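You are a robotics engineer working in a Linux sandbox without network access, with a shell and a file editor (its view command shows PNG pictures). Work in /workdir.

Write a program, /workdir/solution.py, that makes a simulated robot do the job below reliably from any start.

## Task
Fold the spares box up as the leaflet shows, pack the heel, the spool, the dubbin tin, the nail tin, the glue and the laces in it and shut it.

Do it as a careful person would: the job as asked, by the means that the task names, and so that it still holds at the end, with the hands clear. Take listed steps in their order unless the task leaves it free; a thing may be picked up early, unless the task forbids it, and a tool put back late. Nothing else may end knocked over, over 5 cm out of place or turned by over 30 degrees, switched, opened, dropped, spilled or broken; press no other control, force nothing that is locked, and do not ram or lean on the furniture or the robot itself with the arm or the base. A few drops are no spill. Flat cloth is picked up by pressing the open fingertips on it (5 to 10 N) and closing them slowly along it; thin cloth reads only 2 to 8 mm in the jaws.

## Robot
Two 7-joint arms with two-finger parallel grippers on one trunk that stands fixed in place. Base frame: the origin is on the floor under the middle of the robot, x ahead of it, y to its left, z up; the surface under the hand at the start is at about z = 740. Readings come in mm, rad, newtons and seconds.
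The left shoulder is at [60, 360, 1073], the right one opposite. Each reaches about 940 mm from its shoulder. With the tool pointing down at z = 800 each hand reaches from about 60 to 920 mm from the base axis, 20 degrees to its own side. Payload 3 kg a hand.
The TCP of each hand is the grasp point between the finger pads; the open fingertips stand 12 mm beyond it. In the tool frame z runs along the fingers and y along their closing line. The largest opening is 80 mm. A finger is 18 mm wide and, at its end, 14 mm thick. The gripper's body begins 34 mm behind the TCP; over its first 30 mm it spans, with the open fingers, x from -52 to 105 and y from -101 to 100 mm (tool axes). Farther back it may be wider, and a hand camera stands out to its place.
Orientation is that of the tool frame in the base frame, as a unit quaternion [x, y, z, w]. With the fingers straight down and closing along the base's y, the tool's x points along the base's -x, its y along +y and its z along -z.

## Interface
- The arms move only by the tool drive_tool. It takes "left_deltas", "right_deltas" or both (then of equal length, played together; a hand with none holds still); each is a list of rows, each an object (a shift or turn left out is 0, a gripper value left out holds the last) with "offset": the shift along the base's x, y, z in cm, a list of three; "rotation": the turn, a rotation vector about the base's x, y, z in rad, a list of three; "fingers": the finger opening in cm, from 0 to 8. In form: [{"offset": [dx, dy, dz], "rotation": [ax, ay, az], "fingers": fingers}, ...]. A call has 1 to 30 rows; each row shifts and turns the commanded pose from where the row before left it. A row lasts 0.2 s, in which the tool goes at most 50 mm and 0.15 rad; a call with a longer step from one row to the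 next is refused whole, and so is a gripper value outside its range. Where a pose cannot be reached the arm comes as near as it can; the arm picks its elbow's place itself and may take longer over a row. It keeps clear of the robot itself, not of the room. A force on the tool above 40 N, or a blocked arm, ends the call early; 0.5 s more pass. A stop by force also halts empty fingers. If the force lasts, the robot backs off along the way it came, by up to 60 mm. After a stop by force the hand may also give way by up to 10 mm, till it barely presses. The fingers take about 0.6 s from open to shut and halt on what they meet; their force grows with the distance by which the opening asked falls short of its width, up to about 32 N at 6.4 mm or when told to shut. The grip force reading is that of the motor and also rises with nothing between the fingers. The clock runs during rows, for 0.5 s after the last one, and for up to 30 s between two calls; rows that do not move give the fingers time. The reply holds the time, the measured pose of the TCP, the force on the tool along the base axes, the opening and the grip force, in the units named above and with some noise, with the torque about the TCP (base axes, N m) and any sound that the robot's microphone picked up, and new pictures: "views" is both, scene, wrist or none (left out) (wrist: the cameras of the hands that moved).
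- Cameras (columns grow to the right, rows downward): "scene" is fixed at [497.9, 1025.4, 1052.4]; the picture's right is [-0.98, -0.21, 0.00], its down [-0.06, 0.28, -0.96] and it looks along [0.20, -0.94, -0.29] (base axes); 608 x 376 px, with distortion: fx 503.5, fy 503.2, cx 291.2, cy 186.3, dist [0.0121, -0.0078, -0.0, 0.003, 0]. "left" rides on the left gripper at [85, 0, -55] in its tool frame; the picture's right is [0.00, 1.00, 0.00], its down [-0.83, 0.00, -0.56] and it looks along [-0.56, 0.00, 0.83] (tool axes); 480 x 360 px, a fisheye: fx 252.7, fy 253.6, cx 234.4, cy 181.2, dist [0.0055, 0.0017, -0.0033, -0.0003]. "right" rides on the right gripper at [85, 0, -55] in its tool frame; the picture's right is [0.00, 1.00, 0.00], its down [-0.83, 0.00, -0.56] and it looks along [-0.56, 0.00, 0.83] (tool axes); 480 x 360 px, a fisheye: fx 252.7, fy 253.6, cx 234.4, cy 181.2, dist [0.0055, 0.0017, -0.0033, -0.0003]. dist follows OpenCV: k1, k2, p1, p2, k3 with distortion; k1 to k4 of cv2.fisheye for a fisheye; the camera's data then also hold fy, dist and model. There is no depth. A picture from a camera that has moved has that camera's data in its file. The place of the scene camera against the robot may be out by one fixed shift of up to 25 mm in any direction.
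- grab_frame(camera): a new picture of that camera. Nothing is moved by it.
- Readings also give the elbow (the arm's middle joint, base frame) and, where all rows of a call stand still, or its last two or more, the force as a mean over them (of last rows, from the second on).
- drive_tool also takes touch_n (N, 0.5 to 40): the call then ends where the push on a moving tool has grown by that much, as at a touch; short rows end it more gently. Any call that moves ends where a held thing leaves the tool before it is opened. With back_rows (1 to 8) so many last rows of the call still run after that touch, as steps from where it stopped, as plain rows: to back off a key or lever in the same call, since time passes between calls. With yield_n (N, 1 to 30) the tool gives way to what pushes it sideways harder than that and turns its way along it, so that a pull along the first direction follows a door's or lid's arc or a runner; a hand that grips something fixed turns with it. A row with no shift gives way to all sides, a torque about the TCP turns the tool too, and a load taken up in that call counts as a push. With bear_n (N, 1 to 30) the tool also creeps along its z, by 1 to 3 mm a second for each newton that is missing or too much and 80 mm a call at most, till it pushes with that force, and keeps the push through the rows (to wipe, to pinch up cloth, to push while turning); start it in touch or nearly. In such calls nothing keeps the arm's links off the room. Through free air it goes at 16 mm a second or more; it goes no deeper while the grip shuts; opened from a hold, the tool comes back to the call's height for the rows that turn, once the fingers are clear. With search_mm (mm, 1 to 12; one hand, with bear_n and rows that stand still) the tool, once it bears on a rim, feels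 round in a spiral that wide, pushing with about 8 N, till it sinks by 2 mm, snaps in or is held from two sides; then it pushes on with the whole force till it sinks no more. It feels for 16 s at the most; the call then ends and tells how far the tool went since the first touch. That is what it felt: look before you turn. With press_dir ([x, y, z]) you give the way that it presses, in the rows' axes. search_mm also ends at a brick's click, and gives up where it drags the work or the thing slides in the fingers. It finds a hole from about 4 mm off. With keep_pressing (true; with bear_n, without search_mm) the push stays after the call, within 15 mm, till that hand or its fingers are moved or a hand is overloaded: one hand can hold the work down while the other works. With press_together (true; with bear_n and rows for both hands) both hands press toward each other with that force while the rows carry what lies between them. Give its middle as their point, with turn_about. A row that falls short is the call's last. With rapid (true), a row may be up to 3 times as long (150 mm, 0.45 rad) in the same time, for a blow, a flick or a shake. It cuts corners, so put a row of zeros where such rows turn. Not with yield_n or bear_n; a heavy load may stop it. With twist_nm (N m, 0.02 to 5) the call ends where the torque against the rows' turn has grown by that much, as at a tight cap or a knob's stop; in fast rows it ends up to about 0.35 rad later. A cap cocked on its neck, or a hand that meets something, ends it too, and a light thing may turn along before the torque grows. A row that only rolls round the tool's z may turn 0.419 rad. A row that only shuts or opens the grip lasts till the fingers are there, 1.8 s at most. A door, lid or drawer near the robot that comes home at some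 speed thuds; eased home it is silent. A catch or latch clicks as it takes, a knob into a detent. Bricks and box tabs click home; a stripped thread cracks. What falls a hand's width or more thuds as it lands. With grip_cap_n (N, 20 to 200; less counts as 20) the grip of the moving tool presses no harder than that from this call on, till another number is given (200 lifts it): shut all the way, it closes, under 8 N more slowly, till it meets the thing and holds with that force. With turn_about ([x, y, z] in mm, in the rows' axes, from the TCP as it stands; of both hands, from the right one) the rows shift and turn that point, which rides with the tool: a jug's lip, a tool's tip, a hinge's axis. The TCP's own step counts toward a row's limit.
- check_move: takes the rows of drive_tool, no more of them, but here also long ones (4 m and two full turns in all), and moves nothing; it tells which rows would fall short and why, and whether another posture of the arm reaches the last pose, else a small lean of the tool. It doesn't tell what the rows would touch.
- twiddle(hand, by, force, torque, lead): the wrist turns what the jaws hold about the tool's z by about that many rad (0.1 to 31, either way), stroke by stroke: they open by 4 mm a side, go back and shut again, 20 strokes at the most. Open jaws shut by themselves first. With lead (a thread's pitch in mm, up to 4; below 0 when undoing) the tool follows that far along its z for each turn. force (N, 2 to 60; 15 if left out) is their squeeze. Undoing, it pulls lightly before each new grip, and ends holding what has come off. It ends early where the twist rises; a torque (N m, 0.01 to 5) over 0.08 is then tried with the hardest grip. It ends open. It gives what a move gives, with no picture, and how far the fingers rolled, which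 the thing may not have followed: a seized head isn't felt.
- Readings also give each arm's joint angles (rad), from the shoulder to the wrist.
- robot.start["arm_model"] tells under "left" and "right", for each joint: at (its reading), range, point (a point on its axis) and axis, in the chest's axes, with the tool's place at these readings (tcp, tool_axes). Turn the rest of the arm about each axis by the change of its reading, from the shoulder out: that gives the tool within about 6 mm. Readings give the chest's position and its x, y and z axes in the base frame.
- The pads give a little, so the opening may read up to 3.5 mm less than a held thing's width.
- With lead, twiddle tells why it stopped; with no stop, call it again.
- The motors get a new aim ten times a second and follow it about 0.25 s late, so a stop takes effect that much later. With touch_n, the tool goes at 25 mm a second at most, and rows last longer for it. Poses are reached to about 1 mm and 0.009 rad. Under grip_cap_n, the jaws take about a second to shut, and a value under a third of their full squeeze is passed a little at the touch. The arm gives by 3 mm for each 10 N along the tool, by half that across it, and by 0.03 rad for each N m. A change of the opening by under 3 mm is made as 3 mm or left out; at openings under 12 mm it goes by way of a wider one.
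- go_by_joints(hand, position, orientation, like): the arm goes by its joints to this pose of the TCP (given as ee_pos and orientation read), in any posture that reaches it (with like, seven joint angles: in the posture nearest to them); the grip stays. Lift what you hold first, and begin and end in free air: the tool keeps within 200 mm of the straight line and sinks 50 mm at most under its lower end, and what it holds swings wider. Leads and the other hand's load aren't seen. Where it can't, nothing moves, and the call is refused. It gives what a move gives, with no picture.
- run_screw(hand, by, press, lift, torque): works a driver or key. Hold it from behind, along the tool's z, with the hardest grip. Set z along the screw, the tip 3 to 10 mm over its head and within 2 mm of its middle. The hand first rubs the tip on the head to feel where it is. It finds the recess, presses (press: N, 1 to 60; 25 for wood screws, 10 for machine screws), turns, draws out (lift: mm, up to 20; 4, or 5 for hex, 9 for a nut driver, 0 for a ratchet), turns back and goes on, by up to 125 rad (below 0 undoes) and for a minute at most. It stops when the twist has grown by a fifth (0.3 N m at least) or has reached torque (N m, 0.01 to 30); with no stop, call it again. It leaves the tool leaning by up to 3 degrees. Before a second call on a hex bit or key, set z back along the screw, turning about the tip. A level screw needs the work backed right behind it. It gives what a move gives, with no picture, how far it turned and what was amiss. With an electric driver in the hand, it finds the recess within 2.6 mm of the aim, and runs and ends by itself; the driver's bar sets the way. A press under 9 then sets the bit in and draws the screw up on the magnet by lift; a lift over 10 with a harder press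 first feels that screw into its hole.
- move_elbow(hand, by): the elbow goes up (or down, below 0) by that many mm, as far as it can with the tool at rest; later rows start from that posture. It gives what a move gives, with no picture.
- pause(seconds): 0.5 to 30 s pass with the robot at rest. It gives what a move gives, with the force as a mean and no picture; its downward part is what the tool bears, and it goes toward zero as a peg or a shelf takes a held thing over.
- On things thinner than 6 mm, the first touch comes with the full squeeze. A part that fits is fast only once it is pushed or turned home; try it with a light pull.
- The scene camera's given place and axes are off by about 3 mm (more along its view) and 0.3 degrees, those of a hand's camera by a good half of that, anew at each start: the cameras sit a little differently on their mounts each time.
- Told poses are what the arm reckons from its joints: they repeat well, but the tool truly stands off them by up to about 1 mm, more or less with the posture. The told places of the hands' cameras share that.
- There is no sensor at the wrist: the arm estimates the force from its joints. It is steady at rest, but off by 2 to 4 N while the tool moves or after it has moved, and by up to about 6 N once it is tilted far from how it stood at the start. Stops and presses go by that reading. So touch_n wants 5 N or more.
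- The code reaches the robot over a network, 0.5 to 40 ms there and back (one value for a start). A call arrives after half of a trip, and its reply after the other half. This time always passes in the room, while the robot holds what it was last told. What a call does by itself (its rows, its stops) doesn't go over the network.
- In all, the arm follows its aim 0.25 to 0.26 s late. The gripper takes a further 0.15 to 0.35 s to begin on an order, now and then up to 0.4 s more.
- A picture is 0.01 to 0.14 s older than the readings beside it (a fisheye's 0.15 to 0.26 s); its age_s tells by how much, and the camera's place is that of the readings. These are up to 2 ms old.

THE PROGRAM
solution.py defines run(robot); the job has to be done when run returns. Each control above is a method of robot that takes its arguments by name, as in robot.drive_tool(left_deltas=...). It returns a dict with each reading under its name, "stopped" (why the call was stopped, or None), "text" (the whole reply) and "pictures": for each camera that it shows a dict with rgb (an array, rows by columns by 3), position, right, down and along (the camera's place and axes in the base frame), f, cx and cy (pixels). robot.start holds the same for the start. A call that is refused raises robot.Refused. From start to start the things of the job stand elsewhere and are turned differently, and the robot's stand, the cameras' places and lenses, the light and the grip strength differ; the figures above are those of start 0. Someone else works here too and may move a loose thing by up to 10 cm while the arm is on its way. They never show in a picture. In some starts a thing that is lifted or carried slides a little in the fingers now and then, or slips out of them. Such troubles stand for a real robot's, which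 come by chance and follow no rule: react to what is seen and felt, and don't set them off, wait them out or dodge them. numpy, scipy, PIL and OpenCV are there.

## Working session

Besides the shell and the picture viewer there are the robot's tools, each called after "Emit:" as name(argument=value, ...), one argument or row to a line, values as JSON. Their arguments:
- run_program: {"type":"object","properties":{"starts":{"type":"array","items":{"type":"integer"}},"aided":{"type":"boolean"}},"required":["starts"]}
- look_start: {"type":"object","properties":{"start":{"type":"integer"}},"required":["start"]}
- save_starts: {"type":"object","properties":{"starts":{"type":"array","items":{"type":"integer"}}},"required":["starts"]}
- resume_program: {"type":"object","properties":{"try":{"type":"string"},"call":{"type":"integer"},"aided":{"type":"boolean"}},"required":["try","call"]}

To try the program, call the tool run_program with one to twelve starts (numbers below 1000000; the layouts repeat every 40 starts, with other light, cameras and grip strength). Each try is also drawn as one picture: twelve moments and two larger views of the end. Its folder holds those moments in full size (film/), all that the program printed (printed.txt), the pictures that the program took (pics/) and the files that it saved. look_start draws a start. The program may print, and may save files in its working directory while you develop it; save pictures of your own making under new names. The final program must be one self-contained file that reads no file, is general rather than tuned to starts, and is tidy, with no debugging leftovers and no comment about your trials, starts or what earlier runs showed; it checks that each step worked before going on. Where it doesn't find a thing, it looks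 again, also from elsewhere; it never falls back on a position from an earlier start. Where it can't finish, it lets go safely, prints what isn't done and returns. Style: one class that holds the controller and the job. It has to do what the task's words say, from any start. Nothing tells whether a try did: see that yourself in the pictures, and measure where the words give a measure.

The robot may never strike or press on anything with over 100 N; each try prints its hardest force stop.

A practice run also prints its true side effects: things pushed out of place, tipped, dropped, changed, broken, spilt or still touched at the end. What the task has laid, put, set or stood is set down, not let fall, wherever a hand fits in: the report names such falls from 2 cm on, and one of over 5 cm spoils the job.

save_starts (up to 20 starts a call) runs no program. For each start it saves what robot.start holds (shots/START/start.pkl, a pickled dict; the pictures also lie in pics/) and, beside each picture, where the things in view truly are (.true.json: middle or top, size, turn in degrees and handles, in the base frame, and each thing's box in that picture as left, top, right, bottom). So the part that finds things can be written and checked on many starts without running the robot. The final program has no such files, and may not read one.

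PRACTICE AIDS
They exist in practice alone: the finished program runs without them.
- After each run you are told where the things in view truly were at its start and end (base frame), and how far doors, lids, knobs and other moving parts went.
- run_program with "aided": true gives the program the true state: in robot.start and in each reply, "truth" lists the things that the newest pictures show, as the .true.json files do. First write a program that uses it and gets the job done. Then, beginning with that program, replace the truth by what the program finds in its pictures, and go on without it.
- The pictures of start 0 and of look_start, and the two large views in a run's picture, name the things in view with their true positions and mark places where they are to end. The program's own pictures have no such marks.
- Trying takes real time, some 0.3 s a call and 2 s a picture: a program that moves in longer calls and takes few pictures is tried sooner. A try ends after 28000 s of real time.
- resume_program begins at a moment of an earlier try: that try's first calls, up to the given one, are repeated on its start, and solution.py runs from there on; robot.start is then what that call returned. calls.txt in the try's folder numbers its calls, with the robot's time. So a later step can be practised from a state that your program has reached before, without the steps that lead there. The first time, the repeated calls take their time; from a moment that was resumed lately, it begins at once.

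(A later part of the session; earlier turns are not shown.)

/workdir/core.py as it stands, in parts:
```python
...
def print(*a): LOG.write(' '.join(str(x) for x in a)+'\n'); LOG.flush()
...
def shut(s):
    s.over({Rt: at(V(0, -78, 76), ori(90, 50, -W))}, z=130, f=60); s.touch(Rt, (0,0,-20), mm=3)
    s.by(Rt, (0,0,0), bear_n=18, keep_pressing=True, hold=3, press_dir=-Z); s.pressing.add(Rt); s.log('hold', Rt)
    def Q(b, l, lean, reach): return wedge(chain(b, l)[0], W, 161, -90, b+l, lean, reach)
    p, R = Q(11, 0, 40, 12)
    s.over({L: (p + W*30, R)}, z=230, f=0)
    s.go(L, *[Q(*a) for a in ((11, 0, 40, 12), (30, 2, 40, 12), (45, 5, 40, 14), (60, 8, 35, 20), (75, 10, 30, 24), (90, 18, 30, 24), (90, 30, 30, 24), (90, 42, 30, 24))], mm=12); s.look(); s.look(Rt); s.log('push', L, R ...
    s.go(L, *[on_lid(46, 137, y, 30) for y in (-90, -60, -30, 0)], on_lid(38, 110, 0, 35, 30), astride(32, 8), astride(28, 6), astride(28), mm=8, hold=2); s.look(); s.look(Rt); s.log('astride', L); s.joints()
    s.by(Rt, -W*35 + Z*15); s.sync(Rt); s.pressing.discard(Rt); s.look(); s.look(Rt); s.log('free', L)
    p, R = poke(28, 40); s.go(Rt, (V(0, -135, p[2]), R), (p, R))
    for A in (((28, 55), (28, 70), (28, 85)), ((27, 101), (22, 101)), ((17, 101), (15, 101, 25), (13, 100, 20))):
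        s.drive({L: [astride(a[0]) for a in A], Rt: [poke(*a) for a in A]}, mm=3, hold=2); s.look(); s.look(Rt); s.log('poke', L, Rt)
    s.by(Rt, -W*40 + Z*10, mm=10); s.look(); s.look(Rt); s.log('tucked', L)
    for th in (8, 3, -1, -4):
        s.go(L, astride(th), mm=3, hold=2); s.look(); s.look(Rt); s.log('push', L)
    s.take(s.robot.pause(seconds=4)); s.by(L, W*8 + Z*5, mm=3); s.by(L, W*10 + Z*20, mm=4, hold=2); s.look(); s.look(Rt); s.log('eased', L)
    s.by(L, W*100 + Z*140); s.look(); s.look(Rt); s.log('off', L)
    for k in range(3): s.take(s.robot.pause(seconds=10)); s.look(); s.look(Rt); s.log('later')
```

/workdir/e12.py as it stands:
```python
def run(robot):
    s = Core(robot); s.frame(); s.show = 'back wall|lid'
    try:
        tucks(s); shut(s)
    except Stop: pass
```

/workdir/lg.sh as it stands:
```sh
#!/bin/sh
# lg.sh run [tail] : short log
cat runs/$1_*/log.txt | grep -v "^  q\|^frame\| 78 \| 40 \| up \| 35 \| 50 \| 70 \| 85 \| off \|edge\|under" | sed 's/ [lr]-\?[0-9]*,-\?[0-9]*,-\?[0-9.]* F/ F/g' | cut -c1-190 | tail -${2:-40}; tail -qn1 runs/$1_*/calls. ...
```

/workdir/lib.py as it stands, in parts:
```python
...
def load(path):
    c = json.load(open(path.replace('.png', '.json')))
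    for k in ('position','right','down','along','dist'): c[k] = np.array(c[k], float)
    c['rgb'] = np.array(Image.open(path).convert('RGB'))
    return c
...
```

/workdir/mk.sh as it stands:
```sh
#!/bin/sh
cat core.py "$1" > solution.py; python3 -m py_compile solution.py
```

```bash
cd /workdir && sed -i 's/on_lid(38, 110, 0, 35, 30), astride(32, 8)/on_lid(40, 120, 0, 33, 40), on_lid(38, 110, 0, 33, 80), on_lid(35, 60, 0, 33, 80), astride(32, 8)/' core.py && ./mk.sh e12.py
```

```text
(no output)
```

Emit:
resume_program(
  try="047_start30",
  call=170,
  aided=true,
)

```text
start 30: the program ran to its end; ended at 507 s after 146 calls; force stops 0; side effects: none; picture: runs/052_start30/film.png
truly, at the start (base frame, mm): spares box middle [512.0, 126.0, 741.0], turned 11.0 degrees; heel middle [706.0, -129.0, 748.0], turned -102.0 degrees; spares box inside top [512.0, 127.0, 743.0], turned 11.0 degrees; spool middle [673.0, -286.0, 751.0], turned -104.0 degrees; dubbin tin middle [553.0, -304.0, 748.0], turned 21.0 degrees; nail tin middle [582.0, -145.0, 748.0], turned -157.0 degrees; glue middle [404.0, -170.0, 749.0], turned -44.0 degrees; laces middle [547.0, -221.0, 749.0], turned -9.0 degrees; spares box right side middle [648.0, 152.0, 741.0], turned to 0.0 degrees (shut 90.0, open 0.0); spares box back wall middle [491.0, 237.0, 741.0], turned to -0.0 degrees (shut 90.0, open 0.0); spares box right back ear middle [627.0, 262.0, 741.0], turned to 0.0 degrees (shut 90.0, open 0.0); spares box front wall middle [534.0, 15.0, 741.0], turned to -0.0 degrees (shut 90.0, open 0.0); spares box right front ear middle [669.0, 41.0, 741.0], turned to -0.0 degrees (shut 90.0, open 0.0); spares box wall top middle [539.0, -15.0, 741.0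], turned to -0.0 degrees (shut 90.0, open 0.0); spares box left side middle [377.0, 100.0, 741.0], turned to 0.0 degrees (shut 90.0, open 0.0); spares box inner wall middle [545.0, -44.0, 741.0], turned to -0.0 degrees (shut 90.0, open 0.0)
truly, at the end (base frame, mm): spares box middle [526.0, -3.0, 741.0], turned 0.0 degrees; heel middle [706.0, -129.0, 748.0], turned -102.0 degrees; dubbin tin middle [553.0, -304.0, 748.0], turned 21.0 degrees; nail tin middle [582.0, -145.0, 748.0], turned -157.0 degrees; glue middle [404.0, -170.0, 749.0], turned -44.0 degrees; laces middle [547.0, -221.0, 749.0], turned -9.0 degrees; spares box wall top middle [526.0, -87.0, 795.0], turned to 81.9 degrees (shut 90.0, open 0.0); spares box front wall middle [526.0, -90.0, 768.0], turned to 89.5 degrees (shut 90.0, open 0.0); spares box inner wall middle [526.0, -83.0, 769.0], turned to 97.3 degrees (shut 90.0, open 0.0); spares box lid flap middle [525.0, 75.0, 963.0], turned to -5.9 degrees (shut 90.0, open 0.0); spares box lid middle [525.0, 98.0, 862.0], turned to 53.2 degrees (shut 90.0, open 0.0); spares box left lid wing middle [420.0, 76.0, 860.0], turned to 93.2 degrees (shut 90.0, open 0.0); spares box right lid wing middle [631.0, 77.0, 860.0], turned to 95.0 degrees (shut 90.0, open 0.0); spares box left side middle [414.0, -4.0, 768.0], turned to 88.8 degrees (shut 90.0, open 0.0); spares box right side middle [638.0, -3.0, 768.0], turned to 88.8 degrees (shut 90.0, open 0.0); spares box back wall middle [525.0, 100.0, 762.0], turned to 50.6 degrees (shut 90.0, open 0.0)
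truly, parts that move: spares box right side turns from 90 (shut) to 0 (open) degrees: 0 at the start, 0 to 89.5 on the way, 88.8 at the end; spares box back wall turns from 90 (shut) to 0 (open) degrees: -0 at the start, -0 to 90.9 on the way, 50.6 at the end; spares box right back ear turns from 90 (shut) to 0 (open) degrees: 0 at the start, 0 to 102.6 on the way, 89.2 at the end; spares box front wall turns from 90 (shut) to 0 (open) degrees: -0 at the start, -0 to 90.3 on the way, 89.5 at the end; spares box right front ear turns from 90 (shut) to 0 (open) degrees: -0 at the start, -0 to 89.6 on the way, 89.6 at the end; spares box wall top turns from 90 (shut) to 0 (open) degrees: -0 at the start, -0 to 81.9 on the way, 81.9 at the end; spares box left side turns from 90 (shut) to 0 (open) degrees: 0 at the start, 0 to 89.8 on the way, 88.8 at the end; spares box inner wall turns from 90 (shut) to 0 (open) degrees: -0 at the start, -0 to 99.9 on the way, 97.3 at the end
```

```bash
cd /workdir && ./lg.sh 052 22
```

```text
377s 172 F0,-2,4  | BW=15 LLW=94 LFl=1 RLW=165 | 526 2 763 y0 t15 
384s rest  | BW=15 LLW=94 LFl=1 RLW=96 | 526 2 763 y0 t15 
402s held F-2,-5,17 F-0,-0,-5  | BW=14 LLW=94 Ld=3 LFl=16 RLW=96 | 526 1 762 y0 t14 
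408s 105 F-1,4,-1  | BW=14 LLW=94 LFl=106 RLW=96 | 526 1 762 y0 t14 
415s rest  | BW=14 LLW=94 LFl=61 RLW=96 | 526 1 762 y0 t14 
420s end  | BW=13 LLW=94 Ld=-2 LFl=61 RLW=96 | 526 -2 741 y0 t0 
428s hold F-2,-2,18  | BW=13 LLW=94 Ld=-2 LFl=61 RLW=96 | 526 -2 741 y0 t0 
441s push F-1,0,-2 F-2,-2,18  | BW=91 LLW=94 Ld=40 LFl=50 RLW=96 | 526 -2 743 y1 t1 
449s astride F-3,10,5  | BW=91 LLW=94 Ld=53 LFl=50 RLW=96 | 527 -4 741 y0 t0 
450s free F1,-1,1  | BW=91 LLW=94 Ld=56 LFl=49 RLW=96 | 526 -10 741 y0 t0 
454s poke F-2,0,5 F-0,-5,2  | BW=91 LLW=94 Ld=53 LFl=95 RLW=96 | 526 -11 741 y0 t0 
457s poke F-2,1,8 F1,-4,-1  | BW=90 LLW=94 Ld=59 LFl=107 RLW=96 | 526 -11 741 y0 t0 
459s poke F-3,5,14 F2,-4,-4  | BW=91 LLW=94 Ld=65 LFl=108 RLW=96 | 526 -11 741 y0 t0 
461s tucked F-1,-1,5  | BW=90 LLW=94 Ld=71 LFl=50 RLW=96 | 526 -11 741 y0 t0 
462s push F-4,4,13  | BW=90 LLW=94 Ld=71 LFl=46 RLW=96 | 526 -11 741 y0 t0 
464s push F-6,7,20  | BW=89 LLW=94 Ld=74 LFl=40 RLW=96 | 527 -11 741 y0 t0 
465s push F-7,11,24  | BW=87 LLW=94 Ld=80 LFl=27 RLW=96 | 527 -11 741 y0 t0 
466s push F0,3,7  | BW=90 LLW=93 Ld=89 LFl=-42 RLW=95 | 527 -7 741 y0 t0 
474s eased F-0,-1,0  | BW=85 LLW=93 Ld=71 LFl=-6 RLW=95 | 526 -2 741 y0 t0 
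486s later  | BW=51 LLW=93 Ld=53 LFl=-6 RLW=95 | 526 -3 741 y0 t0 
497s later  | BW=51 LLW=93 Ld=53 LFl=-6 RLW=95 | 526 -3 741 y0 t0 
507s later  | BW=51 LLW=93 Ld=53 LFl=-6 RLW=95 | 526 -3 741 y0 t0 
316 507.1 s grab_frame
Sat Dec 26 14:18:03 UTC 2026
```

```bash
cd /workdir && ls runs/052_start30/film; grep -n "astride\|^  q" runs/052_start30/log.txt | tail -3; python3 - <<'E'
import glob,json
for f in sorted(glob.glob('runs/052_start30/pics/*_scene.json'))[-16:]: print(f[-14:], json.load(open(f)).get('time_s'), end='; ')
E
```

```text
00_286s.png
01_293s.png
02_308s.png
03_322s.png
04_359s.png
05_389s.png
06_449s.png
07_457s.png
08_462s.png
09_466s.png
10_486s.png
11_507s.png
42:  q [-0.3  0.1  0.3  2.5 -0.   0.6  0. ] [ 0.5  0.3  0.1  2.2 -0.   0.7  0.6]
45:449s astride l0,75,71.7 F-3,10,5  | BW=91 LLW=94 Ld=53 LFl=50 RLW=96 | 527 -4 741 y0 t0 
46:  q [ 0.2  0.5  0.3  2.2  1.4  0.6 -0.9] [-0.8  1.   1.1  2.4  0.4  0.1 -1.9]
308_scene.json None; 312_scene.json None; 315_scene.json None; 319_scene.json None; 322_scene.json None; 325_scene.json None; 328_scene.json None; 331_scene.json None; 334_scene.json None; 337_scene.json None; 340_scene.json None; 345_scene.json None; 348_scene.json None; 351_scene.json None; 354_scene.json None; 357_scene.json None; 
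```

View /workdir/runs/052_start30/film.png

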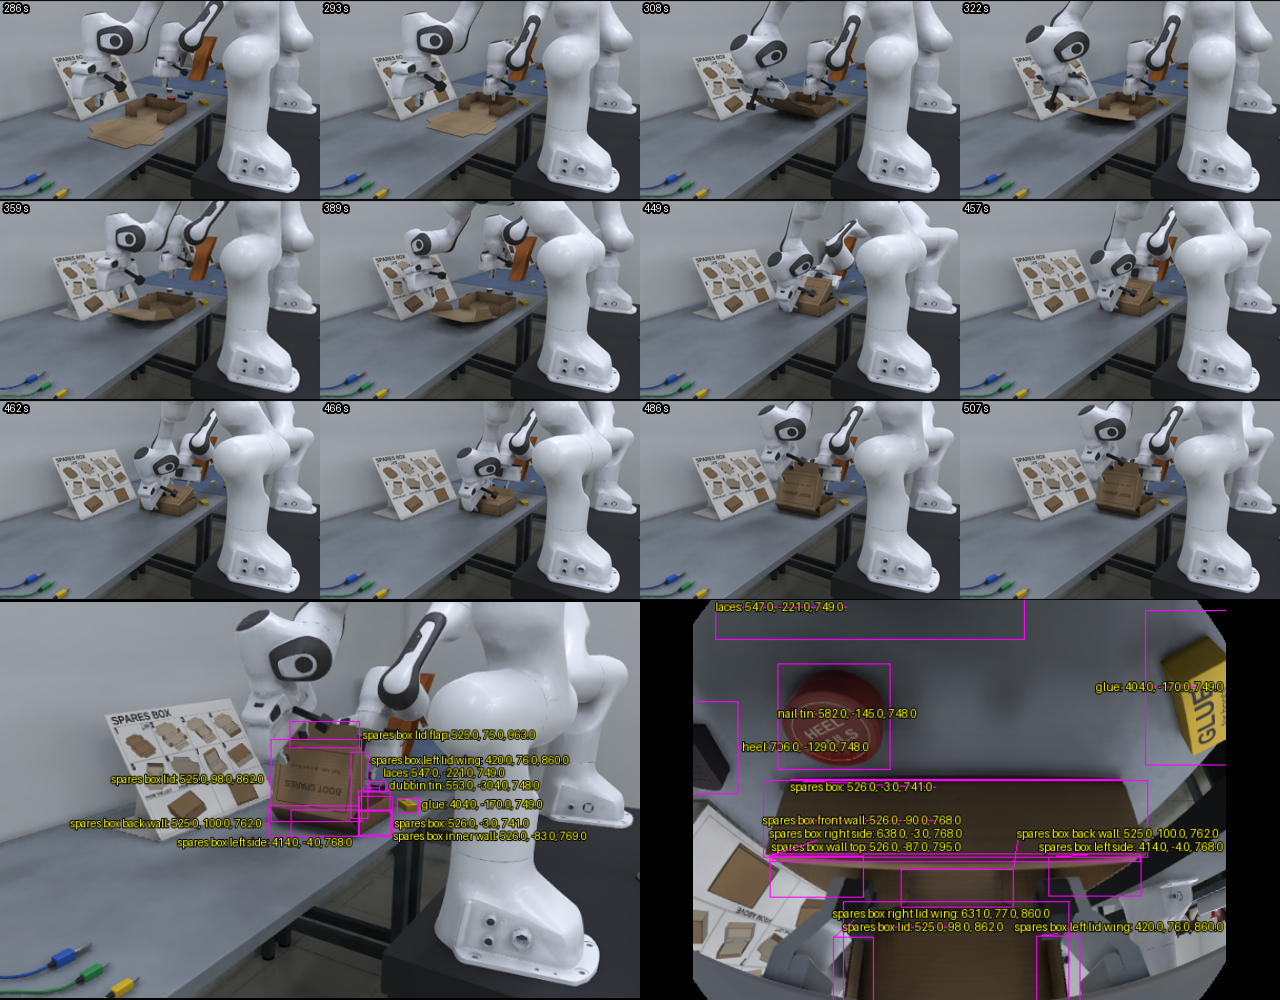

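```bash
cd /workdir && ls && wc -l core.py e12.py
```

```text
__pycache__
arm.py
core.py
e10.py
e11.py
e12.py
e13.py
e8.py
e9.py
last.sh
lg.sh
lib.py
mk.sh
old
pics
runs
sheet.py
shots
solution.py
start0
topview.py
v
  342 core.py
    5 e12.py
  347 total
```

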